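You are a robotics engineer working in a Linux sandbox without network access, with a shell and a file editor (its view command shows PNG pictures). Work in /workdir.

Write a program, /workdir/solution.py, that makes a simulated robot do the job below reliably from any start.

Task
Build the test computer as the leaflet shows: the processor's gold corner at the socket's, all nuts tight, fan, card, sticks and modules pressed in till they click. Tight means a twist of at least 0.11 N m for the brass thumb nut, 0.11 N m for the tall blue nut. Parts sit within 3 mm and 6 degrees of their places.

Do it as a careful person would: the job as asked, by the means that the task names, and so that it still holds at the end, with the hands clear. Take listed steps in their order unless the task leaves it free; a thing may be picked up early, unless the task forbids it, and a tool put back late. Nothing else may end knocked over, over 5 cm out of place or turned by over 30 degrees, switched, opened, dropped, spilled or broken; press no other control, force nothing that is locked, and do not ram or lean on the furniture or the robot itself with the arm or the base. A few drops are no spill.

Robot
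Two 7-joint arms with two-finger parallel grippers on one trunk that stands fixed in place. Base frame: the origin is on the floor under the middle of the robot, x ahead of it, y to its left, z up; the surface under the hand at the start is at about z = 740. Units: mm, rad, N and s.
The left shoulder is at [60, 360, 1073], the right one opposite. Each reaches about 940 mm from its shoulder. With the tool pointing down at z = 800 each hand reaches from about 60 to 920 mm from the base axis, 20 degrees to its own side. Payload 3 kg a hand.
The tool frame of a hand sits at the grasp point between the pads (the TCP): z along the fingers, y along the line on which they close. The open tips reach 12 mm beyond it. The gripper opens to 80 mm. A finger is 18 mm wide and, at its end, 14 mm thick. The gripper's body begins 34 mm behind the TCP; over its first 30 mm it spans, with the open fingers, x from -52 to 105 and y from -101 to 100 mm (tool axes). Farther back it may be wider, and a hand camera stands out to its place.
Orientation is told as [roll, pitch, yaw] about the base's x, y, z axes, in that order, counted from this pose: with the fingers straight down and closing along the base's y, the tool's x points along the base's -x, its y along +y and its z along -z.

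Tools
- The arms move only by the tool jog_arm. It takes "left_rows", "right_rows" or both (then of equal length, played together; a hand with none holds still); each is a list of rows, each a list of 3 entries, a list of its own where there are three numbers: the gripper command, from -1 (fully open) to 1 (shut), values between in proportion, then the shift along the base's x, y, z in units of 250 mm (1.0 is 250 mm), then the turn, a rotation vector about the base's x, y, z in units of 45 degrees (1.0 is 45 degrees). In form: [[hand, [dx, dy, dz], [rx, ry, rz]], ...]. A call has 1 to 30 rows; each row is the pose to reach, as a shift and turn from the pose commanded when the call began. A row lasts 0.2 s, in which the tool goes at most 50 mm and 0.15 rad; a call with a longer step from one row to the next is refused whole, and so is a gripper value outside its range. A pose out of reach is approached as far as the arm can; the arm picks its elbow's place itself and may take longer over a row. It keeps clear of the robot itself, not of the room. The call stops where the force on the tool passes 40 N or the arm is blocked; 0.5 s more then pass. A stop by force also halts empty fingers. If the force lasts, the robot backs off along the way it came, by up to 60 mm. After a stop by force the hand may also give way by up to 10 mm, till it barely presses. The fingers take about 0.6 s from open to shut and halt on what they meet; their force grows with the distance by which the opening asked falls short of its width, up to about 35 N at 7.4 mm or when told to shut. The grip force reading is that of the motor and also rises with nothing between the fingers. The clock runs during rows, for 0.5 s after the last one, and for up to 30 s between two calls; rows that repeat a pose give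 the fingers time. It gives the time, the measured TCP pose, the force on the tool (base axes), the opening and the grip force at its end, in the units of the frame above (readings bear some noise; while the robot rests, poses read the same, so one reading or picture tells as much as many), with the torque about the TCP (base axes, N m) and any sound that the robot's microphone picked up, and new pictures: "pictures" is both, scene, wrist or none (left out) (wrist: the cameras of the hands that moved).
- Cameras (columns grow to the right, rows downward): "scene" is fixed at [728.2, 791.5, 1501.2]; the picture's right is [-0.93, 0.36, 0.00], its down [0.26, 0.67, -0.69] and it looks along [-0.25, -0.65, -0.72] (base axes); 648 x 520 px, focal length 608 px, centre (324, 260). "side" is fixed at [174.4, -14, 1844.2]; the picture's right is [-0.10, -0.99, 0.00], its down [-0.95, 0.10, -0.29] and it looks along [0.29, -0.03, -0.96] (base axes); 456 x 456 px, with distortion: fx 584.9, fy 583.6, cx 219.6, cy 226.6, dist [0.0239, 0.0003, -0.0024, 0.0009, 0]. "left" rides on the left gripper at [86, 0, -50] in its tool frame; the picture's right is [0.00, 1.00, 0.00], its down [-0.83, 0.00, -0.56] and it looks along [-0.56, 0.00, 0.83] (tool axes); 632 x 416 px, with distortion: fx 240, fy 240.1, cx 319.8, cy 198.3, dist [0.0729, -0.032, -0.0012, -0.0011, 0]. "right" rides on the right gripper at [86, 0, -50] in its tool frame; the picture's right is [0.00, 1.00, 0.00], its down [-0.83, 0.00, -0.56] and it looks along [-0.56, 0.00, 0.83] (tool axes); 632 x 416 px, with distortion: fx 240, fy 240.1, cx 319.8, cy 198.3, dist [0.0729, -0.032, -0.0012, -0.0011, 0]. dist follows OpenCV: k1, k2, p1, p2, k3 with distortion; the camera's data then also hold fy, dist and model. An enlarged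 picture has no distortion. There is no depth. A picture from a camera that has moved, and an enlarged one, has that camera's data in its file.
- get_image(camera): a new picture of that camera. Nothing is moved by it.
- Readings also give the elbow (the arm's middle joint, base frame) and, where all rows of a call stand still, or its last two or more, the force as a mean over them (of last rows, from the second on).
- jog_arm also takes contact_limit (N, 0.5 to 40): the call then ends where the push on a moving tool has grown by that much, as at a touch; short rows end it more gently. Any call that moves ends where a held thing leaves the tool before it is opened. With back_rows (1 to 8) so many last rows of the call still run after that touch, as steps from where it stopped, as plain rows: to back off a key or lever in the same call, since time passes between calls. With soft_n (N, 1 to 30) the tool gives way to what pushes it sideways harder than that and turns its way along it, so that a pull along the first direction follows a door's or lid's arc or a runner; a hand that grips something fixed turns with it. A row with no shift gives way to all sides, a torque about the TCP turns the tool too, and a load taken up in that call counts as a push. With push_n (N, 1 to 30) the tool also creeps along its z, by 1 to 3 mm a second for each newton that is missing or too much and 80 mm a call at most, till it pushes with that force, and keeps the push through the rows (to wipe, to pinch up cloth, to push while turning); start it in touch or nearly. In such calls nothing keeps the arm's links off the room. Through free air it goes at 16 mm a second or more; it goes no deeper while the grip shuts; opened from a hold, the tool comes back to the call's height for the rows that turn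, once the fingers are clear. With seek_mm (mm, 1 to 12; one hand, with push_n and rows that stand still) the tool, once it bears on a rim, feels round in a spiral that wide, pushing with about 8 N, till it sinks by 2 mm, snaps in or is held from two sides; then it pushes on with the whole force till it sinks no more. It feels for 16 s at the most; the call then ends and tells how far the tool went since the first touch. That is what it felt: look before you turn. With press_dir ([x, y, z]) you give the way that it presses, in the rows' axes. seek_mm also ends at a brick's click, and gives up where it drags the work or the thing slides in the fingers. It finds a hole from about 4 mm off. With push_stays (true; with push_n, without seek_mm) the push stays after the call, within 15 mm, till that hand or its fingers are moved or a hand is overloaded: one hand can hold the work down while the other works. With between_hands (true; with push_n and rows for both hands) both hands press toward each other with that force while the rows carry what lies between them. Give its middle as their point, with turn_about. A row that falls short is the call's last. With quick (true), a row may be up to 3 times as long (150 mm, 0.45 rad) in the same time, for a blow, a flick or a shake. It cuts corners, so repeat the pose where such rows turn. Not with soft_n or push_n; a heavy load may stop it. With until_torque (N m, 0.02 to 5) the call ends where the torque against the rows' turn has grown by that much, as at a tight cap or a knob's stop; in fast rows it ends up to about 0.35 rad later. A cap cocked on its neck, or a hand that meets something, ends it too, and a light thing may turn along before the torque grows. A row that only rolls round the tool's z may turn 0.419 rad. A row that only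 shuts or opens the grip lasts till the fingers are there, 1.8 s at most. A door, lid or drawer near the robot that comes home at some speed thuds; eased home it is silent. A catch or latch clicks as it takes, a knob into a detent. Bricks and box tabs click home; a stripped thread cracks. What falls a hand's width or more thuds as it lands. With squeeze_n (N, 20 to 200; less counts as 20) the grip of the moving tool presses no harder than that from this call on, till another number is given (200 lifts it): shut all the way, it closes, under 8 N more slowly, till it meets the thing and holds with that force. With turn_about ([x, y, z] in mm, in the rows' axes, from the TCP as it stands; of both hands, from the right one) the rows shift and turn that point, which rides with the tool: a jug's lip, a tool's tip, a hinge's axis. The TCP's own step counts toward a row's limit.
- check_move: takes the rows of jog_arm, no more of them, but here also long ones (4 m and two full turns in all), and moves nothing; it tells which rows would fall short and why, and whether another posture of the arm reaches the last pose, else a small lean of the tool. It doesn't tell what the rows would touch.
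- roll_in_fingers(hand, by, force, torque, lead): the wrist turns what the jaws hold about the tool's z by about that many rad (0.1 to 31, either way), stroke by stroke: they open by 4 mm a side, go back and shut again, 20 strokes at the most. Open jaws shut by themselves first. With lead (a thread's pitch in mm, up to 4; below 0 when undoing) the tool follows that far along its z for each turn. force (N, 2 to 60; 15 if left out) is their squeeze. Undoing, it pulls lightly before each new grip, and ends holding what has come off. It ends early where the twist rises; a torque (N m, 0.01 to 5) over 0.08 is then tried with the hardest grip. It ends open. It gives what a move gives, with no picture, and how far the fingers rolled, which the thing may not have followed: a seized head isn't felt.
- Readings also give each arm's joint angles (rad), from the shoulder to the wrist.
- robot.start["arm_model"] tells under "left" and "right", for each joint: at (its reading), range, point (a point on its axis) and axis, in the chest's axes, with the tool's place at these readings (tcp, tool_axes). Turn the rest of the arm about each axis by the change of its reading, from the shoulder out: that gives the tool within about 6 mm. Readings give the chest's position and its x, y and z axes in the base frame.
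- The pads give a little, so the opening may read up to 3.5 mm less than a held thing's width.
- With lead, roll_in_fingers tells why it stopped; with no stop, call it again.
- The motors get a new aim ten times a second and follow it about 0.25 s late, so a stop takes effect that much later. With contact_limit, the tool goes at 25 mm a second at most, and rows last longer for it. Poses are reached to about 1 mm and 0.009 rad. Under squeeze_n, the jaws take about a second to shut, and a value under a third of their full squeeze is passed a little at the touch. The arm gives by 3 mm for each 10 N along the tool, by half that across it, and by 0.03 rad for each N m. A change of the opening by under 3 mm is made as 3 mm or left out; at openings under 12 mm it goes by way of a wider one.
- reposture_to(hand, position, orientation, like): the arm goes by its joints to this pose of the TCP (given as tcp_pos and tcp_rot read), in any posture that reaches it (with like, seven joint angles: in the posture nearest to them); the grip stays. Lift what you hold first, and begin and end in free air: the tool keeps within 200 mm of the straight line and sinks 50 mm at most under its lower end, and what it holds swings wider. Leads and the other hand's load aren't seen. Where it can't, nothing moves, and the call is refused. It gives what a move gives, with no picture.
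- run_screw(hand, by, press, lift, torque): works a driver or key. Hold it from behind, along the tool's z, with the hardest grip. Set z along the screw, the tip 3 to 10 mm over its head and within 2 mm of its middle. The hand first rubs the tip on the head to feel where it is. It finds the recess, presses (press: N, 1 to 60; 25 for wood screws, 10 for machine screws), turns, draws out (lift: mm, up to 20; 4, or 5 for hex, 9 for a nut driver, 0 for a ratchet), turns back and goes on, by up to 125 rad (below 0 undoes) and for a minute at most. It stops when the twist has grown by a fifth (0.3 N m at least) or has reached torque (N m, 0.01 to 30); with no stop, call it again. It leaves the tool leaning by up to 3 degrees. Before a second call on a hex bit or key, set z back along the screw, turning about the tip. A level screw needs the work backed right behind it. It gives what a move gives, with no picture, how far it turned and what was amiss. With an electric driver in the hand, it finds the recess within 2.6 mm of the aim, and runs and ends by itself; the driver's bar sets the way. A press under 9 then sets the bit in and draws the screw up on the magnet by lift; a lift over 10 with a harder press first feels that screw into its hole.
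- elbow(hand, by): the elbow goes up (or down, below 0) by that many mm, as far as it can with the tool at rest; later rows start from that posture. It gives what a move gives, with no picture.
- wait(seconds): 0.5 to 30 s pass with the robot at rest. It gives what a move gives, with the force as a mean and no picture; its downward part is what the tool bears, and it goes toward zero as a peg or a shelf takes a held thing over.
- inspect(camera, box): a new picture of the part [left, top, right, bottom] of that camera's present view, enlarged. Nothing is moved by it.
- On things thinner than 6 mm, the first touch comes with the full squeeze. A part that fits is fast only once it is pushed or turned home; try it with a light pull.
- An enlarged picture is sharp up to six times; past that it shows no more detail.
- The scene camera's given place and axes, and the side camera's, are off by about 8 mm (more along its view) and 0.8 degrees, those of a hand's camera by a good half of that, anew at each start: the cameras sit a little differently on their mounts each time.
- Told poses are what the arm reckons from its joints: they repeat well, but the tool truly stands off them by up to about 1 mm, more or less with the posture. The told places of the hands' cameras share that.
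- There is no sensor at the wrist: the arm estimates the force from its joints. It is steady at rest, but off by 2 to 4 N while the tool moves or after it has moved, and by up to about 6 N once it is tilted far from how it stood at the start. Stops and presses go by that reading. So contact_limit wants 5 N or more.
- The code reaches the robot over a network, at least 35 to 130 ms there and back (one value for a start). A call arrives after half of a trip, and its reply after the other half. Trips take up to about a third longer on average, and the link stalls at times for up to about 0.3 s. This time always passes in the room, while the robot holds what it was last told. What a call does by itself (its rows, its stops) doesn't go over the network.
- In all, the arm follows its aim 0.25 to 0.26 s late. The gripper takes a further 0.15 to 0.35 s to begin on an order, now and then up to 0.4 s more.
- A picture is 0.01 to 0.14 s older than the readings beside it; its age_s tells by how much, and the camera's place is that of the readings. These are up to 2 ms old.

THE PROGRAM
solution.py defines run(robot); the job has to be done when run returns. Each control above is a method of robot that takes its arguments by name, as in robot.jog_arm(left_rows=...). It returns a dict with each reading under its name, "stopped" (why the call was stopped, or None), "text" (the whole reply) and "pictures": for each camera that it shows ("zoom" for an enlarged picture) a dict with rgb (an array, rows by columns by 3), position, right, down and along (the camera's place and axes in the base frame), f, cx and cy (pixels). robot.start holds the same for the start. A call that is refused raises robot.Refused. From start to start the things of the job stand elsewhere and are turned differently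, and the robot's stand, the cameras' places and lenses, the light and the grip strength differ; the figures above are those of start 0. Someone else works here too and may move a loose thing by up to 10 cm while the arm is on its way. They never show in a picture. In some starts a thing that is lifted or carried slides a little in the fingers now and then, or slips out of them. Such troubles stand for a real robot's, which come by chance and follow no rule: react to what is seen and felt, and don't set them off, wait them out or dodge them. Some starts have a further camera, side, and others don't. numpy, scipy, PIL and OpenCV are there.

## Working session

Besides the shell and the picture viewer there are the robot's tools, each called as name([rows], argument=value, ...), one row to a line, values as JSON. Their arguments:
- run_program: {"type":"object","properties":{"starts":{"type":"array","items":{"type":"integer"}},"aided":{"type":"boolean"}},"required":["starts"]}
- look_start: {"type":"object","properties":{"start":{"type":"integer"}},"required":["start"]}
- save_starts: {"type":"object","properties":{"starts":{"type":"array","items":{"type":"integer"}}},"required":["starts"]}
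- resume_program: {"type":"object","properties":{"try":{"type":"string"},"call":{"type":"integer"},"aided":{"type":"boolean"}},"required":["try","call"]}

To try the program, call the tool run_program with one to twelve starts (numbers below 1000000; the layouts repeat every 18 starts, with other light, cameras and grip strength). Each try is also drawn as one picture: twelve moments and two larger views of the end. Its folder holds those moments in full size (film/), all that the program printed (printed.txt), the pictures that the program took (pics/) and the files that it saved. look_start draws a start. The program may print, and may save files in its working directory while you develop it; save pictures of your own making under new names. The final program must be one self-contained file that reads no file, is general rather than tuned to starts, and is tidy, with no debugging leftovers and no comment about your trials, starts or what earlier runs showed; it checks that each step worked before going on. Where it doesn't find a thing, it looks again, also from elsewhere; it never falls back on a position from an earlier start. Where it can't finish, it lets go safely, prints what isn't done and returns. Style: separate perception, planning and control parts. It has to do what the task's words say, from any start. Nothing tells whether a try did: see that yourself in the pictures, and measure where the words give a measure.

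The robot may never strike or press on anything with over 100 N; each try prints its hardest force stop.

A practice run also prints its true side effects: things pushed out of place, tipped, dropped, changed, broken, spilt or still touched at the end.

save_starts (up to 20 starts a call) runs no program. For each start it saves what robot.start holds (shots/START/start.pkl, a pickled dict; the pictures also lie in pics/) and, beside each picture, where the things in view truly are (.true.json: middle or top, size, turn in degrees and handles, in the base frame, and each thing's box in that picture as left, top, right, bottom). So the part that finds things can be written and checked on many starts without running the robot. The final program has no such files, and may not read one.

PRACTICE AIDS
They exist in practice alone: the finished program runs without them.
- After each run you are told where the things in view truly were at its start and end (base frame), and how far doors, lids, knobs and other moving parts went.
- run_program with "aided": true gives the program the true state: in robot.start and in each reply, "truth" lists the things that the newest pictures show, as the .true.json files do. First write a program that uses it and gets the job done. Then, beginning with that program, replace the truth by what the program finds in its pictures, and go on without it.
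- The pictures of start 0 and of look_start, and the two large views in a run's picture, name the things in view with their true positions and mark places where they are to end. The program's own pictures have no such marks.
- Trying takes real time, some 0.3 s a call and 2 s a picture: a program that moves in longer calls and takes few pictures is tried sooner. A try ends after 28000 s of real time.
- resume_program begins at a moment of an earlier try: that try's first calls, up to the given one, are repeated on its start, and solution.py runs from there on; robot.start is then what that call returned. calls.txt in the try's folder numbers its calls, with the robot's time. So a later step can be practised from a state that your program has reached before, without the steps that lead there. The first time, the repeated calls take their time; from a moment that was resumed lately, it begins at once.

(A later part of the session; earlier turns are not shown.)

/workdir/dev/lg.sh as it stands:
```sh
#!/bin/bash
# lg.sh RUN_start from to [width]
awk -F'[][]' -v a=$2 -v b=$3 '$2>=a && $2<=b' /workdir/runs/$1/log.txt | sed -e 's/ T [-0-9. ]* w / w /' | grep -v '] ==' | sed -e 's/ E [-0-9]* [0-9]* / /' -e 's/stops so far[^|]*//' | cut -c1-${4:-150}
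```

```bash
cd /workdir; cat src/52_eyes*
```

```text
# ---------------------------------------------------------------------------
# Control: looking and measuring
# ---------------------------------------------------------------------------

def measure_leaflet(hand, tray):
    """The pose of the leaflet's stand, from as many views as that takes."""
    views = []
    for y in (60, 330, 200, 420):
        hand.go(tool_pose(carry(tray, (-70, y, 290)), 0, 12))
        views.append(hand.view())
        score, pose = find_leaflet(views, tray)
        if len(views) > 1 and score > FOUND:
            return pose
    raise Trouble('the leaflet is not to be seen')


def find_again(hand, scene, thing):
    """Measure a loose part closely; False if it is not where it was."""
    kind = thing.kind
    view = hand.view(surroundings(kind, thing.pose, 14)).behind(scene.blockers([thing]))
    tilts = 3 * (kind is BOARD)
    merit, pose = judge([view], kind, thing.pose, loose_doubt(kind, thing.pose, 4, 4, tilts))
    merit, pose = judge([view], kind, pose, loose_doubt(kind, pose, 1, 1, tilts / 3))
    if merit > STILL_THERE:
        thing.pose = pose
    return merit > STILL_THERE


def resolve(views, scene, thing):
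    """Settle from several views whether a doubtful part lies flat or askew; False if it is not there at all."""
    kind = thing.kind

    def usable(view):
        return scene.unexplained(view, kind.tints[:1], thing) & ~cover(view, moved(*view.blockers[0]), 2)

    def likelihood(fit):
        return fit[0] + 0.04 * (kind not in SQUAT and np.trace(fit[1][:3, :3]) > 2.8)

    fits = [identify_askew(views, kind, thing.middle, usable), judge(views, kind, thing.pose, (3,) * 6)]
    if kind in KEYED + SQUAT:
        twin = turn(z=180) if kind in KEYED else somersault(kind.middle)
        fits.append(judge(views, kind, max(fits, key=leading)[1] @ twin, (1,) * 6))
    free = max(fits, key=likelihood)
    flat = max((judge(views, kind, pose, loose_doubt(kind, pose, 3, 3))
                for pose in (scene.settled(kind, thing.pose), scene.settled(kind, free[1]))), key=likelihood)
    tilted = free[0] > flat[0] + 0.08
    merit, pose = free if tilted else flat
    thing.pose, thing.doubtful = tab_sided(views, kind, pose) if kind in UNMARKED else pose, False
    thing.askew = thing.pose[2, 2] < 0 if kind in KEYED and abs(thing.pose[2, 2]) > 0.9 else tilted
    return merit > STILL_THERE


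def measure_build(hand, scene, place=None, load=None):
    """Measure where the build stands, most closely about a place; False if it is not about where it was."""
    base, solids = scene.base, scene.base.kind.solids

    def view_of(points):
        view = hand.view(points, load and (load.thing.kind.bodies, load.pose))
        return view.behind(scene.blockers([base, load and load.thing]))

    views = [view_of(surroundings(base.kind, base.pose, 10))]
    fits = [fit_shape([(views[0], solids)], base.pose, (reach, reach, 0, 0, 0, 1 + reach / 4), rounds=4)
            for reach in (4, 14, 35)]
    pose, score = max(fits, key=lambda fit: fit[1] - length((fit[0] - base.pose)[:2, 3]) / 300)
    if score < (STILL_THERE if length((pose - base.pose)[:2, 3]) < 4 else BUILD_FOUND):
        return False
    scene.move_build(pose)
    if place is not None:
        views.append(view_of(carry(scene.pose_of(place), [(x, y, 0) for x in (-30, 30) for y in (-45, 45)])))
    scene.move_build(fit_shape([(view, solids) for view in views], pose, (1.5, 1.5, 0, 0, 0, 0.5), rounds=2)[0])
    return True


def find_build(hand, scene):
    """Look for the build all round where it was; False if it is not to be seen."""
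    base = scene.base
    view = hand.view()
    for x, y in sorted(itertools.product((0, -60, 60), (0, -60, 60, -110, 110)), key=length):
        pose, score = fit_shape([(view, base.kind.solids)], shift(x, y) @ base.pose, (35, 35, 0, 0, 0, 15), rounds=4)
        if score > BUILD_FOUND:
            scene.move_build(pose)
            return True
    return False


def measure_seated(hand, scene, thing, highest):
    """The score of a part in its place and its pose there, up to so high above its seat."""
    kind, seat = thing.kind, scene.pose_of(thing.place)
    seat = min(alike(kind, seat), key=lambda pose: length(turn_between(pose, thing.pose)))
    points = np.vstack([surroundings(kind, shift(z=height) @ seat, 8) for height in (0, highest)])
    view = hand.view(points).behind(scene.blockers([thing]))

    def fit(pose, doubt):
        return refit([view], kind.against_board, pose, level_frame(kind, pose), doubt, most=350)

    fits = [fit(shift(z=height) @ seat, (0.3, 0.3, 3, 0, 0, 0)) for height in np.arange(0, highest + 1, 5)]
    pose = max(fits, key=lambda fit: fit[1] - abs((fit[0] - thing.pose)[2, 3]) / 80)[0]
    pose, score = fit(pose, (1.5, 1.5, 0, 1.5, 1.5, 0 if kind.round else 3))
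    return score, pose


class Sighting:
    """A picture of a held part, with the pose in the tool's axes that fits it best, and the edges that it shows.

    The part is free to have slid and turned between the pads, by about doubt from the guess.
    """

    def __init__(self, hand, kind, guess, doubt, screens=()):
        self.kind, self.tool = kind, hand.pose
        self.view = hand.view(surroundings(kind, self.tool @ guess, 10)).behind([(screens, np.eye(4))])
        self.pose, self.score = self.locate(kind.against_board, guess, doubt)
        self.pose = self.pose if self.score > STILL_THERE else guess
        self.edges = imprint(self.view, kind, self.tool @ self.pose)

    def fit(self, shape, guess, doubt, rounds):
        pose, score = refit([self.view], shape, self.tool @ guess, self.tool, doubt, rounds=rounds)
        return inverse(self.tool) @ pose, score

    def locate(self, shape, guess, doubt):
        swivel = 0.5 * doubt * (self.kind is BOARD)
        rough, _ = self.fit(shape, guess, (doubt, 0, doubt, swivel, 1.5 * doubt, swivel), 3)
        return self.fit(shape, rough, (1, 0.4, 1, 0.4, 1.5, 0.4), 2)

    def agreement(self, shape, pose):
        return self.fit(shape, pose, (0.25, 0.25, 0.25, 0, 0, 0), 1)[1]

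    def lead_over(self, other):
        """How much better this picture agrees with its own pose than with that of another."""
        return self.score - self.agreement(self.kind.against_board, other.pose)

    def slide_since(self, old):
        """How the part has moved in the tool since an older picture; None if it has not.

        The old picture's own edges tell that best, but on a round part most of them are mere glints.
        """
        if old.edges:
            poses = [self.locate(old.edges, guess, doubt)[0] for guess, doubt in ((old.pose, 5), (self.pose, 1.5))]
            following, followed = max(((self.agreement(old.edges, pose), pose) for pose in poses), key=leading)
            if self.agreement(old.edges, old.pose) > max(0.3, following - 0.1):
                return None
            if following > 0.45 and not self.kind.round:
                return followed @ inverse(old.pose)
        if self.score > STILL_THERE and min(self.lead_over(old), old.lead_over(self)) > 0.15:
            return self.pose @ inverse(old.pose)
        return None


class Load:
    """A part in a hand: pose is its pose in the tool's axes, kept up by looking at it."""

    def __init__(self, hand, thing, hold, pose, screens=()):
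        self.hand, self.thing, self.hold, self.width = hand, thing, hold, hand.width
        self.origin = pose
        self.pose = self.centred(inverse(hand.pose) @ pose)
        self.sighting = Sighting(hand, thing.kind, self.pose, 2, screens)

    def centred(self, pose):
        """The pose as the pads leave it: midway between them and square to them."""
        spot, axis = carry(pose, self.hold.pinch.spot), pose[:3, :3] @ self.hold.pinch.axis
        squaring = np.eye(4) if self.thing.kind is BOARD else aligning(axis, (0, np.sign(axis[1]), 0))
        return shift(spot[0], 0, spot[2]) @ squaring @ shift(*-spot) @ pose

    @property
    def held(self):
        return self.hand.opening == 0 and self.hand.width > (1.0 if self.hold.pinch.rough else max(2.0, self.width - 4))

    def check(self):
        if not self.held:
            raise Trouble(f'the {self.thing.kind.name} slipped out of the fingers')

    def update(self):
        """Look at the part and take account of any sliding; gives how far that has moved its corners."""
        before, old, corners = self.pose, self.sighting, self.thing.kind.corners
        new = Sighting(self.hand, self.thing.kind, old.pose, 5)
        slide = new.pose @ inverse(before) if old.score < STILL_THERE and new.score > FOUND else new.slide_since(old)
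        if slide is not None:
            self.sighting, self.pose = new, self.centred(slide @ before)
        return np.linalg.norm(carry(before, corners) - carry(self.pose, corners), axis=1).max()
```

```bash
cd /workdir; dev/lg.sh 036_start215 0 330 170
```

```text
[1] l  4r g80  > 559.6 300.1 970.6 | 0.1 15.1 0.0 | F -1 0 1 w 80.0 
[2] l  3r g14  > 559.9 300.1 969.9 | 0.1 15.1 0.0 | F -1 0 -0 w 14.3 
[5] l  3r g80  > 559.9 300.1 969.8 | 0.1 15.1 0.0 | F -1 0 -0 w 80.0 
[8] calib left 0.29 [ 2.32 -5.51 7.6 -1.47 0.13 -0.18] [1.08 0.99 0.94]
[9] l  3r g80  > 469.8 300.2 969.5 | 0.0 14.9 0.0 | F 0 0 -1 w 80.0 
[10] l  3r g14  > 469.8 300.4 969.7 | 0.1 15.0 0.0 | F -0 1 -1 w 14.3 
[13] l  3r g80  > 469.8 300.4 969.7 | 0.1 15.0 0.0 | F -1 1 -1 w 80.0 
[16] calib left 0.23 [2.2 1.11 0.21 0.37 0.38 0.21] [1.08 0.99 0.94]
[17] l  2r g80  > 520.3 300.3 970.5 | 0.1 15.1 0.0 | F -1 1 -1 w 80.0 
[18] l  3r g14  > 520.4 300.2 970.4 | 0.1 15.0 0.0 | F -1 1 0 w 14.3 
[21] l  3r g80  > 520.4 300.2 970.4 | 0.1 15.0 0.0 | F -1 1 0 w 80.0 
[24] calib left 0.28 [ 2.7 -5.86 7.53 -1.63 -0.05 -0.02] [1.08 0.99 0.93]
[25] r  5r g80  > 559.3 -300.2 970.3 | 0.0 15.3 0.1 | F 0 1 2 w 80.0 
[26] r  3r g14  > 560.0 -299.6 969.7 | -0.1 15.3 0.1 | F 0 0 1 w 14.3 
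[29] r  3r g80  > 560.0 -299.6 969.7 | -0.1 15.3 0.1 | F 0 0 1 w 80.0 
[32] calib right 0.82 [0.18 2.81 7.13 0.13 0.05 0.16] [1.03 1. 0.97]
[33] r  3r g80  > 540.2 -299.5 1060.0 | 0.0 21.8 0.0 | F 1 0 0 w 80.0 
[36] id v14 tray 0.72 [ 685.1 -245.3 740. ] yaw 0 tilt 0
[37] r  4r g80  > 615.2 -186.4 1029.5 | 0.1 12.0 -0.1 | F -0 2 1 w 80.0 
[40] r  7r g80  > 615.8 85.1 1029.6 | 0.0 12.0 -0.1 | F -1 -0 1 w 80.0 
[42] tray [ 685.12 -245.28 740. 0. 0. -0.04] leaflet [-1.65 0.56 0. 0. 0. 0.08]
[43] l  6r g80  > 619.7 480.2 1040.5 | -0.3 0.2 -0.1 | F -1 -1 0 w 80.0 
[44] r  10r g80  > 631.9 -303.3 1003.2 | -0.1 21.8 0.0 | F -1 1 2 w 80.0 
[47] id v18 frame 0.29 [674.5 -89.5 740. ] yaw 0 tilt 0
[48] id v19 memory stick 0.57 [ 766.1 -284.7 745. ] yaw 0 tilt 0
[49] id v20 memory stick 0.65 [ 724.1 -284.7 745. ] yaw 0 tilt 0
[50] id v21 yellow module 0.79 [ 561.9 -416.8 746.5] yaw -27 tilt 90
[51] id v22 fan 0.25 [695.1 -3. 740. ] yaw 0 tilt 0
[52] id v23 fan 0.33 [ 514.9 -257.9 740. ] yaw 10 tilt 0
[53] id v24 fan 0.77 [ 611.5 -264.3 745. ] yaw 3 tilt 0
[54] id v25 heat sink 0.2 [628.7 -40.7 740. ] yaw -52 tilt 0
[55] id v26 heat sink 0.77 [ 519.8 -253.3 740. ] yaw 10 tilt 0
[56] id v27 processor 0.71 [ 622.4 -159.2 754. ] yaw 0 tilt 0
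[57] id v28 red module 0.53 [ 616.1 -339.4 745. ] yaw 0 tilt 0
[58] id v29 purple module 0.57 [ 671.6 -239.7 745. ] yaw 0 tilt 0
[59] id v30 blue nut 0.86 [ 485.1 -159.5 746.4] yaw 49 tilt 82
[60] id v31 blue nut 0.86 [540.7 -14.2 746.4] yaw -67 tilt 82
[61] id v32 brass nut 0.56 [553.2 94.4 740. ] yaw 0 tilt 0
[62] id v33 brass nut 0.24 [484.1 75.1 749.3] yaw 18 tilt 90
[63] id v34 brass nut 0.7 [494.4 -53.1 740. ] yaw 0 tilt 0
[64] r  7r g80  > 631.9 -46.1 1003.4 | 0.0 22.2 0.0 | F 0 1 0 w 80.0 
[67] id v36 frame 0.71 [674.1 30.1 740. ] yaw 0 tilt 0
[68] id v37 network card 0.49 [ 725.7 -153.5 745. ] yaw 0 tilt 0
[69] id v38 brass nut 0.7 [488.9 87.6 740. ] yaw 0 tilt 0
[70] id v39 brass nut 0.48 [498. 209.2 740. ] yaw 0 tilt 0
[71] id v40 spacer 0.78 [551.3 348. 740. ] yaw 0 tilt 0
[72] id v41 spacer 0.91 [475.2 326.1 740. ] yaw 0 tilt 0
[73] id v42 spacer 0.84 [557.7 169.9 740. ] yaw 0 tilt 0
[74] id v43 spacer 0.86 [641.3 190.7 740. ] yaw 0 tilt 0
[75] r  8r g80  > 620.4 -358.8 1040.2 | 0.0 -0.1 0.1 | F 0 -3 0 w 80.0 
[76] l  8r g80  > 611.8 184.2 1003.4 | 0.2 22.1 0.2 | F -1 1 -1 w 80.0 
[79] id v45 mainboard 0.69 [617.6 424.9 763.6] yaw -125 tilt 8
[80] id v46 processor 0.54 [ 628.7 -183.9 745. ] yaw -1 tilt 0
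[81] id v47 brass nut 0.76 [498.4 206.4 740. ] yaw 0 tilt 0
[82] id v48 brass nut 0.67 [554.9 87.8 740. ] yaw 0 tilt 0
[83] l  7r g80  > 612.9 434.7 1003.7 | -0.1 22.0 0.1 | F -1 -1 0 w 80.0 
[86] id v50 brass nut 0.75 [491.2 76.7 740. ] yaw 0 tilt 0
[87] id v51 spacer 0.82 [561.1 166.4 747. ] yaw -269 tilt 90
[88] id v52 spacer 0.79 [476.1 319.8 740. ] yaw 0 tilt 0
[89] id v53 spacer 0.81 [645.3 186.1 747. ] yaw -71 tilt 90
[90] id v54 spacer 0.67 [553.4 342. 740. ] yaw 0 tilt 0
[91] l  4r g80  > 757.2 444.7 996.9 | 0.1 12.2 0.2 | F -2 1 -0 w 80.0 
[94] id v56 spacer 0.78 [641.2 182. 740. ] yaw 0 tilt 0
[94] TRANSFER spacer left 6.8 (641,183,755 y-105 p-8) -> (749,-66,793 y-15 p-8) PLACE [-0.7 0. 15.3]
[95] l  18r g38  > 641.2 182.6 819.7 | 0.0 -8.3 -105.0 | F -1 -0 1 w 37.8 
[97] again v57 spacer False 0.18 d [0. 0. 0.] [0. 0. 0.]
[99] id v59 heat sink 0.23 [ 497.9 -316.8 740. ] yaw 5 tilt 0
[100] id v60 heat sink 0.18 [429.5 76.8 740. ] yaw -3 tilt 0
[101] id v61 blue nut 0.48 [527.2 -56.5 746.4] yaw -73 tilt 82
[102] id v62 blue nut 0.51 [ 453.7 -230.8 746.4] yaw 37 tilt 82
[103] id v63 brass nut 0.54 [484. 209.6 749.3] yaw 26 tilt 90
[104] id v64 brass nut 0.51 [472.4 72.2 749.3] yaw 60 tilt 90
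[105] id v65 spacer 0.59 [641.8 195.8 740. ] yaw 0 tilt 0
[106] id v66 spacer 0.57 [551.3 171. 740. ] yaw 0 tilt 0
[106] TROUBLE the spacer is not where it was
[107] l  5r g38 contact=15 > 641.2 182.4 865.1 | 0.0 -8.3 -104.9 | F -1 1 -1 w 37.8 
[108] l  5r g80  > 640.7 200.2 847.2 | 0.1 6.1 -75.1 | F -1 0 -1 w 79.4 
[111] l  11r g80  > 637.0 195.8 846.6 | 0.2 6.0 0.0 | F -2 1 -0 w 79.4 
[114] l  11r g80  > 640.7 191.4 846.6 | 0.2 6.2 75.2 | F -0 0 -0 w 79.4 
[116] askew v69 spacer 0.44 [ 642.8 187.3 753.2 30.7 -167.1 -8.6]
[116] resolve spacer True ASKEW [641.5 187.8 746.4] tilt 169 true []
[117] l  22r g80  > 549.9 175.4 846.5 | -0.3 5.9 -75.3 | F -1 0 0 w 79.4 
[120] l  11r g80  > 546.5 170.6 846.7 | 0.0 6.0 0.1 | F -1 2 -0 w 79.4 
[123] l  11r g80  > 550.0 166.9 846.6 | 0.1 5.9 75.2 | F -2 -1 1 w 79.4 
[125] askew v72 spacer 0.44 [560.4 166.5 753.5 165.9 -65.2 -20. ]
[125] resolve spacer True flat [558.8 166.7 747. ] tilt 90 true []
[125] TRANSFER spacer left 7.4 (477,320,755 y0 p12) -> (749,-66,793 y-180 p12) PLACE [-1.1 -0. 15.2]
[126] l  13r g38  > 477.3 320.0 819.8 | -0.1 12.1 0.0 | F -1 1 2 w 38.1 
[128] again v73 spacer True 0.55 d [-0.1 3.8 0. ] [0. 0. 0.]
[129] l  3r g22  > 476.8 323.3 781.4 | -0.1 12.1 0.0 | F 0 1 1 w 22.3 
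[130] l  8r g22 contact=10 > 477.3 323.9 754.9 | -0.1 12.1 0.0 | F -0 1 1 w 22.3 
[131] l  3r g0  > 477.2 323.9 754.8 | -0.1 12.1 0.0 | F -0 1 1 w 13.0 
[133] sight v74 spacer 0.1 [ 0. 0. 0. -0. -0. 0.]
[134] l  4r g0  > 477.5 323.8 771.3 | -0.1 12.1 0.0 | F -1 0 -2 w 13.0 
[135] l  28r g0  > 738.1 -51.7 839.6 | 1.3 11.3 -173.1 | F -1 0 -0 w 13.0 
[136] l  1r g0  > 748.2 -65.6 840.6 | 0.3 12.1 179.9 | F -1 0 -0 w 13.0 
[138] sight v75 spacer 0.13 [ 0. 0. 0. -0. -0. 0.]
[139] build v76 False 0.35 [674.1 30.13 740. 0. 0. -0.09] d [0. 0.]
[140] l  28r g0  > 477.1 324.0 805.9 | -0.1 12.0 -0.1 | F -1 1 0 w 13.0 
[141] l  1r g0  > 477.4 323.9 784.2 | -0.1 11.9 -0.1 | F -2 1 0 w 13.0 
[143] sight v77 spacer 0.19 [ 0. 0. 0. -0. -0. 0.]
[144] l  2r g0  > 477.5 323.7 764.4 | -0.1 11.9 -0.1 | F -0 0 -0 w 13.0 
[145] l  5r g0 contact=6 > 477.1 323.9 754.4 | 0.0 11.9 -0.1 | F 0 2 1 w 13.0 row 5: TOUCH
[145] height spacer -0.4 xy [-0. 0.3]
[145] height spacer -0.4 xy [-0. 0.3]
[146] l  3r g22  > 477.1 324.0 754.4 | 0.0 11.9 -0.1 | F 0 2 1 w 22.0 
[147] l  6r g22  > 477.0 323.7 819.3 | 0.0 11.9 -0.1 | F -1 0 -1 w 22.0 
[149] again v78 spacer True 0.55 d [ 0.2 -1.5 0. ] [0. 0. 0.]
[149] TROUBLE the build is not where it was
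[150] l  5r g22 contact=15 > 477.0 323.9 864.0 | 0.0 11.9 -0.1 | F -2 1 -1 w 22.0 
[151] l  10r g80  > 664.8 29.3 1011.2 | 0.0 21.9 0.2 | F -1 2 0 w 80.0 
[153] find_build True [675.56 25.25 740. 0. 0. 0.05]
[153] TRANSFER spacer left 8.3 (476,323,754 y-120 p-8) -> (751,-70,792 y-45 p-8) PLACE [-0.6 0. 14. ]
[154] l  20r g38  > 476.6 322.2 819.3 | 0.2 -7.6 -120.1 | F -0 0 1 w 37.8 
[156] again v80 spacer True 0.59 d [0.5 6. 0. ] [0. 0. 0.]
[157] l  3r g22  > 476.8 328.8 779.8 | 0.2 -7.6 -120.1 | F -1 -1 -0 w 21.7 
[158] l  8r g22 contact=10 > 477.0 328.9 753.7 | 0.2 -7.6 -120.1 | F -1 1 -0 w 21.7 
[159] l  3r g0  > 476.9 328.9 753.8 | 0.2 -7.6 -120.1 | F -1 1 0 w 12.4 
[161] sight v81 spacer 0.33 [ 0. -0. 0. -0. 0. 0.]
[162] l  4r g0  > 477.5 329.2 769.8 | 0.2 -7.6 -120.1 | F -1 -0 -1 w 12.4 
[163] l  16r g0  > 750.8 -71.0 839.7 | 0.3 -7.6 -45.0 | F -2 -0 -1 w 12.4 
[165] sight v82 spacer 0.35 [ 0. -0. 0. -0. 0. 0.]
[167] build v84 True 0.67 [669.84 32.65 740. 0. 0. 0.83] d [-5.72 7.39]
[168] l  3r g0  > 747.1 -62.0 813.4 | 0.2 -7.6 -44.5 | F -1 0 0 w 12.4 
[169] l  11r g0 contact=6 > 747.3 -61.6 808.0 | -0.3 -7.8 -44.0 | F 0 0 -1 w 12.4 row 5: TOUCH
[169] height spacer 26.2 xy [0.4 0.2]
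[170] l  2r g0 push_n=8 seek_mm=3 > 748.5 -62.8 782.1 | -0.3 -7.7 -44.0 | F -1 1 1 w 12.4 the left went: [0.7, -0.2, 0.0] | row 2: SANK/HELD
[170] height spacer 0.3 xy [ 1.6 -1. ]
[171] l  3r g22  > 748.8 -63.0 781.8 | -0.3 -7.7 -44.0 | F -1 0 0 w 22.3 
[172] l  6r g22  > 749.0 -62.9 846.0 | -0.3 -7.7 -44.0 | F 0 -0 -0 w 22.3 
[174] seated v85 spacer 0.37 [-3.5 -1.9 -0.2 -0. -0.9 0. ]
[176] build v87 True 0.69 [669.29 32.8 740. 0. 0. 0.62] d [-0.55 0.16]
[177] seated v88 spacer 0.47 [-0.8 -1.5 2.5 0.9 1.4 0. ]
[177] TRANSFER spacer left 8.8 (553,341,757 y45 p-8) -> (744,130,795 y-59 p-8) PLACE [-0.9 0. 16.6]
[178] l  15r g38  > 552.9 341.3 821.8 | -0.1 -8.1 44.9 | F -1 1 0 w 38.4 
[180] again v89 spacer True 0.58 d [-2.1 1.5 0. ] [0. 0. 0.]
[181] l  3r g22  > 550.2 342.4 782.9 | -0.1 -8.1 44.9 | F -1 1 0 w 22.3 
[182] l  8r g22 contact=10 > 550.8 342.8 756.3 | -0.1 -8.1 44.9 | F 0 0 0 w 22.3 
[183] l  3r g0  > 550.8 342.8 756.3 | -0.1 -8.1 44.9 | F 0 0 0 w 12.4 
[185] sight v90 spacer 0.22 [ 0. -0. 0. -0. 0. -0.]
[186] l  4r g0  > 551.2 342.7 772.6 | -0.1 -8.1 44.9 | F -1 1 -2 w 12.4 
[187] l  19r g0  > 744.2 130.0 842.0 | 0.1 -8.2 -59.3 | F -1 1 0 w 12.4 
[189] sight v91 spacer 0.4 [ 3.2 -0.7 -3.5 -0.2 -10.7 -0.3]
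[191] build v93 True 0.37 [671.81 31.06 740. 0. 0. -0.48] d [ 2.52 -1.74]
[192] l  3r g0  > 748.0 127.1 815.3 | 0.1 -8.1 -60.5 | F -2 1 -0 w 12.4 
[193] l  10r g0 contact=6 > 748.6 126.7 810.1 | 0.0 -8.1 -60.5 | F -1 -0 0 w 12.4 row 5: TOUCH
[193] height spacer 25.8 xy [ 0.4 -0.5]
[194] l  2r g0 push_n=8 seek_mm=3 > 748.9 129.8 784.1 | 0.2 -8.3 -60.5 | F -2 -0 0 w 12.4 the left went: [0.1, 3.2, -26.1] | row 2: SANK/HELD
[194] height spacer -0.2 xy [0.8 2.6]
[195] l  3r g22  > 748.9 129.8 784.1 | 0.2 -8.3 -60.5 | F -2 -0 -0 w 22.3 
[196] l  7r g22  > 749.1 130.1 848.7 | 0.2 -8.3 -60.5 | F -1 -0 -1 w 22.3 
[198] seated v94 spacer 0.5 [-0.9 -0.8 -1.1 -0.1 -0.2 0. ]
[198] TRANSFER spacer left 46.0 (562,166,754 y-12 p6) -> (552,257,754 y-60 p6) ASIDE [-6.6 0. 10.7]
[199] l  10r g38  > 562.1 166.0 818.7 | 0.1 5.8 -12.4 | F -1 -1 0 w 38.4 
[201] again v95 spacer True 0.56 d [-1.7 0.7 0. ] [-0. 0. 0.1]
[202] l  3r g22  > 560.8 166.5 779.6 | 0.1 5.9 -12.5 | F -1 1 -1 w 22.3 
[203] l  8r g22 contact=10 > 560.8 166.6 753.4 | 0.1 5.9 -12.4 | F -1 0 0 w 22.3 
[204] l  3r g0  > 560.9 166.6 753.4 | 0.1 5.9 -12.4 | F -1 0 0 w 13.0 
[206] sight v96 spacer 0.12 [ 0. 0. 0. 0. -0. 0.]
[207] l  4r g0  > 561.3 166.0 769.7 | 0.1 5.9 -12.4 | F -1 -0 -2 w 13.0 
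[208] l  11r g0  > 552.1 256.3 782.5 | -0.1 5.9 -59.7 | F -1 1 2 w 13.0 
[210] sight v97 spacer 0.24 [ 0. 0. 0. 0. -0. 0.]
[211] l  2r g0  > 552.3 256.3 763.4 | -0.1 5.9 -59.7 | F -1 1 -1 w 13.0 
[212] l  4r g0 contact=6 > 552.4 256.5 753.6 | -0.1 5.9 -60.2 | F -2 -1 1 w 13.0 row 4: TOUCH
[212] height spacer 0.2 xy [0. 0.]
[212] height spacer 0.2 xy [0. 0.]
[213] l  3r g22  > 552.4 256.5 753.6 | -0.1 5.9 -60.2 | F -2 -0 1 w 22.3 
[214] l  6r g22  > 552.7 256.3 818.2 | -0.1 5.9 -60.2 | F -1 -1 -1 w 22.0 
[216] again v98 spacer True 0.56 d [-1.3 -1.4 0. ] [ 0. 0. -0.6]
[216] TRANSFER spacer left 28.7 (552,254,756 y-61 p50) -> (602,-58,791 y-135 p-40) PLACE [-9.4 0. 12.6]
[217] l  7r g38  > 551.9 253.8 820.1 | -0.2 50.3 -60.9 | F -1 3 -2 w 38.1 
[219] again v99 spacer True 0.42 d [ 2.1 -3.6 0. ] [ 0. -0. 4.]
[220] l  3r g22  > 555.1 250.7 782.9 | -0.1 50.1 -56.8 | F -0 1 -2 w 22.0 
[221] l  8r g22 contact=10 > 555.2 250.5 756.5 | -0.1 50.1 -56.8 | F -0 2 -2 w 22.0 
[222] l  3r g0  > 555.1 250.6 756.6 | -0.1 50.1 -56.8 | F -0 2 -2 w 12.4 
[224] sight v100 spacer 0.34 [ 0. 0. 0. -0. -0. 0.]
[225] l  4r g0  > 554.6 250.7 772.5 | -0.1 50.1 -56.8 | F -1 2 -4 w 12.4 
[226] l  21r g0  > 601.4 -57.3 838.2 | 0.3 -39.9 -135.4 | F -0 -1 1 w 12.4 
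[228] sight v101 spacer 0.34 [ 0. 0. 0. -0. -0. 0.]
[229] build v102 False 0.52 [671.81 31.06 740. 0. 0. -0.48] d [0. 0.]
[230] l  21r g0  > 554.8 249.9 785.2 | -0.1 50.2 -56.8 | F -1 3 -1 w 12.4 
[232] sight v103 spacer 0.28 [ 0. 0. 0. -0. -0. 0.]
[233] l  2r g0  > 554.5 250.6 766.5 | -0.1 50.2 -56.8 | F -1 3 -2 w 12.4 
[234] l  4r g0 contact=6 > 555.2 250.3 756.5 | -0.1 50.1 -56.8 | F -1 4 -2 w 12.4 
[234] height spacer -0.1 xy [ 0.4 -0.1]
[234] height spacer -0.1 xy [ 0.4 -0.1]
[235] l  3r g22  > 555.2 250.4 756.5 | -0.1 50.1 -56.8 | F -1 4 -2 w 22.6 
[236] l  6r g22  > 555.0 250.2 820.8 | -0.2 50.1 -56.9 | F -1 3 -3 w 22.6 
[238] again v104 spacer True 0.44 d [-1.6 -0.6 0. ] [ 0. -0. 1.5]
[238] TROUBLE the build is not where it was
[239] l  5r g22 contact=15 > 555.0 250.3 866.3 | -0.1 50.1 -56.8 | F -1 3 -3 w 22.6 
[240] l  11r g80  > 662.7 30.7 1010.5 | 0.3 22.1 0.1 | F -1 1 -0 w 80.0 
[242] find_build True [675.07 26.03 740. 0. 0. -0. ]
[242] TRANSFER spacer left 35.8 (553,250,757 y-55 p46) -> (590,-70,790 y-0 p-44) PLACE [-9.5 0. 11.9]
[243] l  12r g38  > 553.0 251.2 821.5 | -0.3 46.0 -55.5 | F 0 2 -2 w 37.5 
[245] again v106 spacer True 0.4 d [0.4 0.7 0. ] [-0. 0. -2.8]
[246] l  3r g22  > 554.1 250.7 782.7 | -0.3 46.0 -57.9 | F -1 2 -2 w 21.7 
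[247] l  8r g22 contact=10 > 553.4 250.9 757.3 | -0.3 46.0 -57.9 | F -2 2 -2 w 21.7 
[248] l  3r g0  > 553.4 250.9 757.2 | -0.3 46.0 -57.9 | F -2 2 -2 w 12.4 
[250] sight v107 spacer 0.22 [ 0. 0. 0. 0. -0. 0.]
[251] l  4r g0  > 553.6 251.2 773.1 | -0.3 45.9 -57.9 | F -1 2 -3 w 12.4 
[252] l  19r g0  > 588.8 -70.7 837.1 | 0.2 -44.0 -0.1 | F -1 -0 -1 w 12.4 
[254] sight v108 spacer 0.37 [ 1.4 -0.1 -0.6 -0. -2.5 -0.2]
[255] build v109 False 0.32 [675.07 26.03 740. 0. 0. -0. ] d [0. 0.]
[256] l  19r g0  > 553.4 251.0 786.1 | 0.0 46.0 -58.0 | F -1 2 -1 w 12.4 
[258] sight v110 spacer 0.26 [ 0. 0. 0. 0. -0. 0.]
[259] l  2r g0  > 553.1 250.7 767.4 | 0.0 46.0 -58.0 | F -0 3 -2 w 12.4 
[260] l  4r g0 contact=6 > 553.4 250.3 757.0 | 0.0 46.0 -57.9 | F -1 3 1 w 12.4 
[260] height spacer -0.2 xy [ 0.1 -0.6]
[260] height spacer -0.2 xy [ 0.1 -0.6]
[261] l  3r g22  > 553.4 250.2 756.0 | 0.0 46.0 -58.0 | F -0 2 -1 w 22.6 
[262] l  7r g22  > 553.1 250.7 821.1 | 0.0 45.9 -58.0 | F -1 3 -2 w 22.6 
[264] again v111 spacer True 0.43 d [-1.7 -0.9 0. ] [ 0. -0. 2.]
[264] TROUBLE the build is not where it was
[265] l  5r g22 contact=15 > 552.9 251.2 866.2 | 0.0 46.0 -58.0 | F -1 2 -4 w 22.6 
[266] l  10r g80  > 666.3 25.8 1011.2 | 0.2 22.2 -0.2 | F -0 1 -0 w 80.0 
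[268] find_build False [675.07 26.03 740. 0. 0. -0. ]
[268] TRANSFER spacer right 39.1 (552,249,756 y-56 p50) -> (608,-70,791 y-180 p-40) PLACE [-9.4 0. 12.6]
[269] l  12r g80  > 620.4 479.4 1040.1 | -0.1 -0.1 -0.1 | F 0 -0 1 w 80.0 
[270] r  19r g38  > 552.1 248.9 821.3 | -0.1 49.9 -56.0 | F -1 -1 0 w 37.5 
[272] again v113 spacer True 0.44 d [0. 3.1 0. ] [-0. 0. -0.8]
[273] r  3r g22  > 552.7 251.7 782.7 | -0.1 49.9 -56.5 | F -1 -1 -0 w 21.7 
[274] r  8r g22 contact=10 > 552.3 252.0 756.3 | -0.1 49.9 -56.5 | F 0 -1 -0 w 21.7 
[275] r  3r g0  > 552.3 252.0 756.2 | -0.1 49.9 -56.5 | F 0 -1 -0 w 12.7 
[277] sight v114 spacer 0.28 [ 0. 0. 0. 0. 0. -0.]
[278] r  4r g0  > 552.4 251.7 771.9 | -0.1 49.9 -56.5 | F -2 1 -0 w 12.7 
[279] r  28r g0  > 591.2 30.5 854.7 | 33.2 -21.1 99.4 | F -1 2 -0 w 12.7 
[280] r  13r g0  > 608.1 -69.9 838.6 | 0.5 -40.2 179.5 | F -1 1 1 w 12.7 
[282] sight v115 spacer 0.32 [ 0. 0. 0. 0. 0. -0.]
[283] build v116 False 0.53 [675.07 26.03 740. 0. 0. -0. ] d [0. 0.]
[284] r  28r g0  > 566.3 168.9 854.8 | 36.1 26.7 13.1 | F 0 0 -1 w 12.7 
[285] r  12r g0  > 552.2 251.6 785.0 | 0.4 50.0 -56.0 | F -1 0 0 w 12.7 
[287] sight v117 spacer 0.26 [ 0. 0. 0. 0. 0. -0.]
[288] r  2r g0  > 551.7 252.3 765.2 | 0.1 50.0 -56.6 | F 0 1 -2 w 12.7 
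[289] r  4r g0 contact=6 > 552.3 252.4 756.7 | 0.1 50.0 -56.6 | F -0 0 -1 w 12.7 
[289] height spacer 0.5 xy [-0.1 0.4]
[289] height spacer 0.5 xy [-0.1 0.4]
[290] r  3r g22  > 552.3 252.4 756.7 | 0.1 50.0 -56.6 | F -0 0 -0 w 22.6 
[291] r  7r g22  > 551.5 251.8 821.9 | 0.1 49.9 -56.6 | F -0 -0 -1 w 22.6 
[293] again v118 spacer True 0.42 d [-0.1 0. 0. ] [ 0. -0. 0.3]
[293] TROUBLE the build is not where it was
[294] r  5r g22 contact=15 > 552.1 252.2 865.7 | 0.1 49.9 -56.6 | F -0 1 1 w 22.6 
[295] r  16r g22  > 620.3 -358.9 1039.7 | 0.1 -0.1 -0.2 | F -0 -0 -0 w 22.6 
[296] l  12r g80  > 665.7 26.4 1011.6 | 0.0 21.8 0.1 | F -0 2 1 w 80.0 
[298] find_build True [674.93 25.86 740. 0. 0. 0.07]
[298] TRANSFER spacer left 43.7 (552,253,756 y-56 p46) -> (601,-61,790 y-105 p-44) PLACE [-9.5 0. 11.9]
[299] l  12r g38  > 552.7 253.2 821.5 | 0.1 46.3 -56.3 | F -1 2 -2 w 37.8 
[301] again v120 spacer True 0.41 d [-0.1 -3.9 0. ] [-0. 0. -2.]
[302] l  3r g22  > 551.7 249.0 781.4 | 0.1 46.3 -58.0 | F -2 2 -1 w 22.0 
[303] l  8r g22 contact=10 > 551.5 249.0 756.5 | 0.2 46.2 -58.4 | F -2 3 -1 w 22.0 
[304] l  3r g0  > 551.6 248.8 756.7 | 0.2 46.2 -58.4 | F -1 2 -0 w 12.1 
[306] sight v121 spacer 0.22 [ 0. 0. -0. 0. -0. -0.]
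[307] l  4r g0  > 551.7 249.1 772.9 | 0.2 46.2 -58.5 | F -1 2 -4 w 12.1 
[308] l  19r g0  > 602.1 -60.7 838.0 | -0.1 -44.1 -104.8 | F -2 -2 1 w 12.1 
[310] sight v122 spacer 0.31 [ 0. 0. -0. 0. -0. -0.]
[312] build v124 True 0.6 [679.84 43.19 740. 0. 0. -1.52] d [ 4.91 17.34]
[313] l  3r g0  > 603.8 -41.1 810.9 | -0.2 -44.0 -106.2 | F -1 -2 0 w 12.1 
[314] l  9r g0 contact=6 > 603.8 -41.3 794.0 | -0.2 -43.7 -106.2 | F -2 -2 2 w 12.1 row 8: TOUCH
[314] height spacer 13.9 xy [-0.3 0.2]
[315] l  2r g0 push_n=8 seek_mm=3 > 601.2 -42.7 784.2 | -0.6 -39.1 -106.2 | F -1 -1 2 w 12.1 the left went: [-2.8, -1.2, -8.3] | row 2: SANK/HELD
[315] height spacer 3.4 xy [-2.7 -0.2]
[316] l  3r g22  > 601.2 -42.6 784.2 | -0.7 -39.1 -106.2 | F -1 -1 2 w 22.0 
[317] l  6r g22  > 601.1 -42.5 849.2 | -0.7 -39.1 -106.2 | F -1 -1 0 w 22.0 
[319] seated v125 spacer 0.04 [ 0.8 -1.4 2.3 -0.2 0.2 -0. ]
[321] build v127 True 0.57 [676.52 42.73 740. 0. 0. 0.35] d [-3.32 -0.46]
[322] seated v128 spacer 0.05 [-0. -1.6 -0.5 0.2 0.1 0. ]
[322] TROUBLE the spacer is not in its place
[323] l  5r g22 contact=15 > 601.5 -42.4 893.7 | -0.6 -39.1 -106.2 | F -0 -1 -1 w 22.0 
[324] l  17r g80  > 605.0 -53.5 925.2 | -0.2 22.0 0.1 | F -1 -0 -2 w 79.7 
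[327] id v130 fan 0.3 [ 520.6 -297.4 740. ] yaw -31 tilt 0
[328] id v131 fan 0.5 [ 616.2 -278.1 745. ] yaw 2 tilt 0
[329] id v132 heat sink 0.5 [ 519.1 -261.9 740. ] yaw 10 tilt 0
[330] id v133 heat sink 0.22 [ 609.1 -272.7 745. ] yaw 1 tilt 0
```

View /workdir/runs/036_start215/film.png

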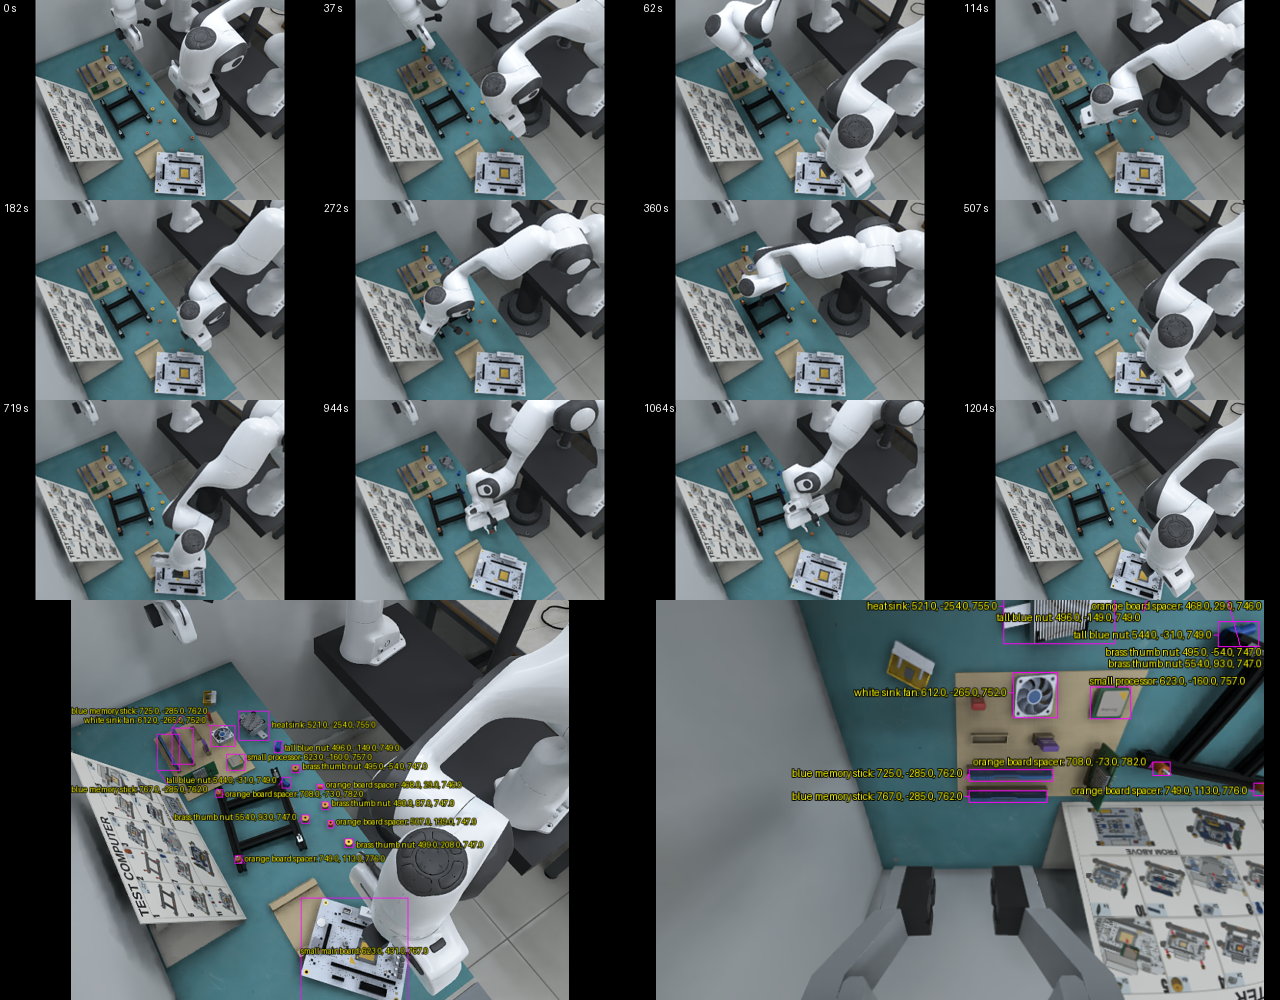

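```bash
cd /workdir; cat src/60_job*
```

```text
# ---------------------------------------------------------------------------
# The job
# ---------------------------------------------------------------------------

# Where the cameras look when they search the bench, about the tray's middle.
SEARCH_TARGETS = [(-40, -60), (-40, 200), (-60, 430), (-60, 680), (130, 690)]
# For one search after another: the hand's yaw, a sideways shift of the targets and the camera's distance.
SEARCH_STYLES = [(0, 0, 350), (-60, 60, 290), (60, -60, 290), (0, 110, 250)]
TRAY_OUTLOOKS = [tool_pose((540, -300, 1060), 0, 22), tool_pose((600, -220, 1080), 0, 15),
                 tool_pose((500, -380, 1040), 30, 22)]
MOST_TROUBLES, MOST_MOVES = 12, 50


def get_ready(hands):
    """Calibrate both cameras and find the tray and the leaflet; gives the scene."""
    for hand in hands.values():
        for x in (560, 470, 520):
            hand.go(tool_pose((x, 300 * hand.arm.sign, 970), 0, 15))
            if hand.calibrate() > 0.35:
                break
    hand = hands['right']
    for outlook in TRAY_OUTLOOKS:
        hand.go(outlook)
        tray = find_tray(hand.view(), hand.view)
        if tray is not None:
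            return Scene(tray, measure_leaflet(hand, tray))
    raise Trouble('the parts tray is not to be seen')


class Job:
    """Takes the leaflet's steps in their order."""

    def __init__(self, link, hands, scene):
        self.scene, self.hands = scene, hands
        self.handling = Handling(link, hands, scene)
        self.planner = self.handling.planner
        self.search_styles = itertools.cycle(SEARCH_STYLES)
        self.under_board = False

    def open_places(self, places):
        return [place for place in places if not (self.scene.at(place) and self.scene.at(place).done)]

    def build(self):
        self.search()
        if not (self.scene.of(FRAME) or self.search(FRAME) or self.search(FRAME)):
            raise Trouble('the frame is not to be seen')
        for places in STEPS:
            self.take_step(places)

    def take_step(self, places):
        troubles, unmended = 0, None
        for _ in range(MOST_MOVES):
            try:
                trouble, unmended = unmended, None
                if trouble:
                    self.recover(trouble)
                if not self.open_places(places):
                    return
                self.advance(self.open_places(places))
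            except Trouble as trouble:
                troubles, unmended = troubles + 1, trouble
                print(f'Trouble: {trouble}.')
                if troubles >= MOST_TROUBLES:
                    break
        raise Trouble(f'the {places[0].kind.name} does not get to its place')

    def advance(self, places):
        """Do the next thing that these places need."""
        kind = places[0].kind
        seated = next(filter(None, map(self.scene.at, places)), None)
        doubtful = next((thing for thing in self.scene.loose(kind) if thing.doubtful and kind is not BOARD), None)
        if self.scene.leads:
            self.follow(self.scene.leads.pop())
        elif seated:
            self.handling.make_fast(seated)
        elif doubtful:
            self.settle_doubt(doubtful, places)
        elif self.scene.loose(kind):
            self.handling.carry_out(self.next_transfer(places))
        else:
            self.find(kind)

    def settle_doubt(self, thing, places):
        """Examine a part; it may turn out to be gone, or to sit in one of these places."""
        if self.handling.examine(thing):
            thing.place = next((place for place in places if self.scene.sits(place, thing.pose)), None)
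        else:
            self.scene.things.remove(thing)

    def next_transfer(self, places):
        transfer = next((transfer for transfer in self.planner.transfers(places) if transfer.thing), None)
        if transfer is None:
            self.planner.shunned.clear()
            for thing in self.scene.loose(places[0].kind):
                self.scene.lose(thing)
            raise Trouble(f'no {places[0].kind.name} can be brought to its place')
        return transfer

    def search(self, kind=None):
        """Look the bench over, each time from other places, till one more part of a kind is found."""
        yaw, offset, distance = next(self.search_styles)
        known, traces = len(self.scene.of(kind)), []
        for x, y in SEARCH_TARGETS[::-1 if self.planner.busy_side == 'left' else 1]:
            view = self.handling.look_around(
                self.handling.look_at(carry(self.scene.tray, (x, y + offset, 0)), distance, yaw=yaw))
            if len(self.scene.of(kind)) > known:
                return True
            traces += self.scene.traces(view, kind)[:1] if kind else []
        return self.track_down(kind, traces)

    def track_down(self, kind, traces):
        """Examine spots that show a kind's colours, till one turns out to be such a part."""
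        tried = []
        for spot in traces if kind not in (FRAME, BOARD) else ():
            if len(tried) < 3 and all(length(spot - other) > 15 + kind.radius / 2 for other in tried):
                tried.append(spot)
                thing = Thing(kind, shift(*spot - kind.middle))
                if self.handling.examine(thing):
                    self.scene.things.append(thing)
                    return True
        return False

    def find(self, kind):
        """Look for a part that has not been seen: by turns under the loose mainboard and all over the bench."""
        self.under_board = not self.under_board
        for board in self.scene.loose(BOARD) if self.under_board else ():
            covered = self.scene.covered(board.pose)
            transfer = self.planner.uncovering(board) if len(covered) else NO_TRANSFER
            if transfer.thing:
                self.scene.expect(kind, covered.mean(0))
                return self.handling.carry_out(transfer)
        if not self.search(kind):
            raise Trouble(f'no {kind.name} is to be seen')

    def follow(self, lead):
        """Look for a missing part about a spot, from several sides."""
        spot, traces = np.r_[lead.spot[:2], self.scene.support(lead.spot, lead.kind)], []
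        for yaw in (0, -70, 70):
            if len(self.scene.of(lead.kind)) < lead.count:
                hand = self.handling.look_at(spot, 270, yaw=yaw)
                for view in self.handling.look_around(hand), hand.view(spot + 60 * STAR):
                    traces += self.scene.traces(view, lead.kind)[:2]
        if len(self.scene.of(lead.kind)) < lead.count:
            self.track_down(lead.kind, sorted(traces, key=lambda trace: length(trace - spot)))

    def recover(self, trouble):
        """Get the hand clear of the work, and draw the lesson from a trouble."""
        hand = self.hands[self.planner.busy_side]
        if hand.position[2] < TABLE + 150:
            hand.go(shift(z=45) @ hand.aim, step=10, contact_limit=15)
        if isinstance(trouble, BuildMoved):
            find_build(self.handling.look_at(self.scene.base.middle, 330), self.scene)
        if isinstance(trouble, Misfit):
            self.start_over(trouble.thing)

    def start_over(self, thing):
        """A part that has twice failed to go home is taken anew, a keyed one the other way round."""
        thing.misfits += 1
        if thing.misfits % 2 == 0:
            thing.place = None
            thing.pose = thing.pose @ turn(z=180 * (thing.kind in KEYED))

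    def finish(self):
        for hand in self.hands.values():
            self.handling.follow_route(hand, REST_POSES[hand.side])


def run(robot):
    link = Link(robot)
    hands = {side: Hand(link, side) for side in ('left', 'right')}
    undone = [place for places in STEPS for place in places]
    try:
        job = Job(link, hands, get_ready(hands))
        try:
            job.build()
        finally:
            undone = job.open_places(undone)
            job.finish()
    except Trouble as trouble:
        print(f'Stopped: {trouble}.')
    print('Not done: ' + ', '.join(place.kind.name for place in undone) if undone else 'The computer is built.')
```

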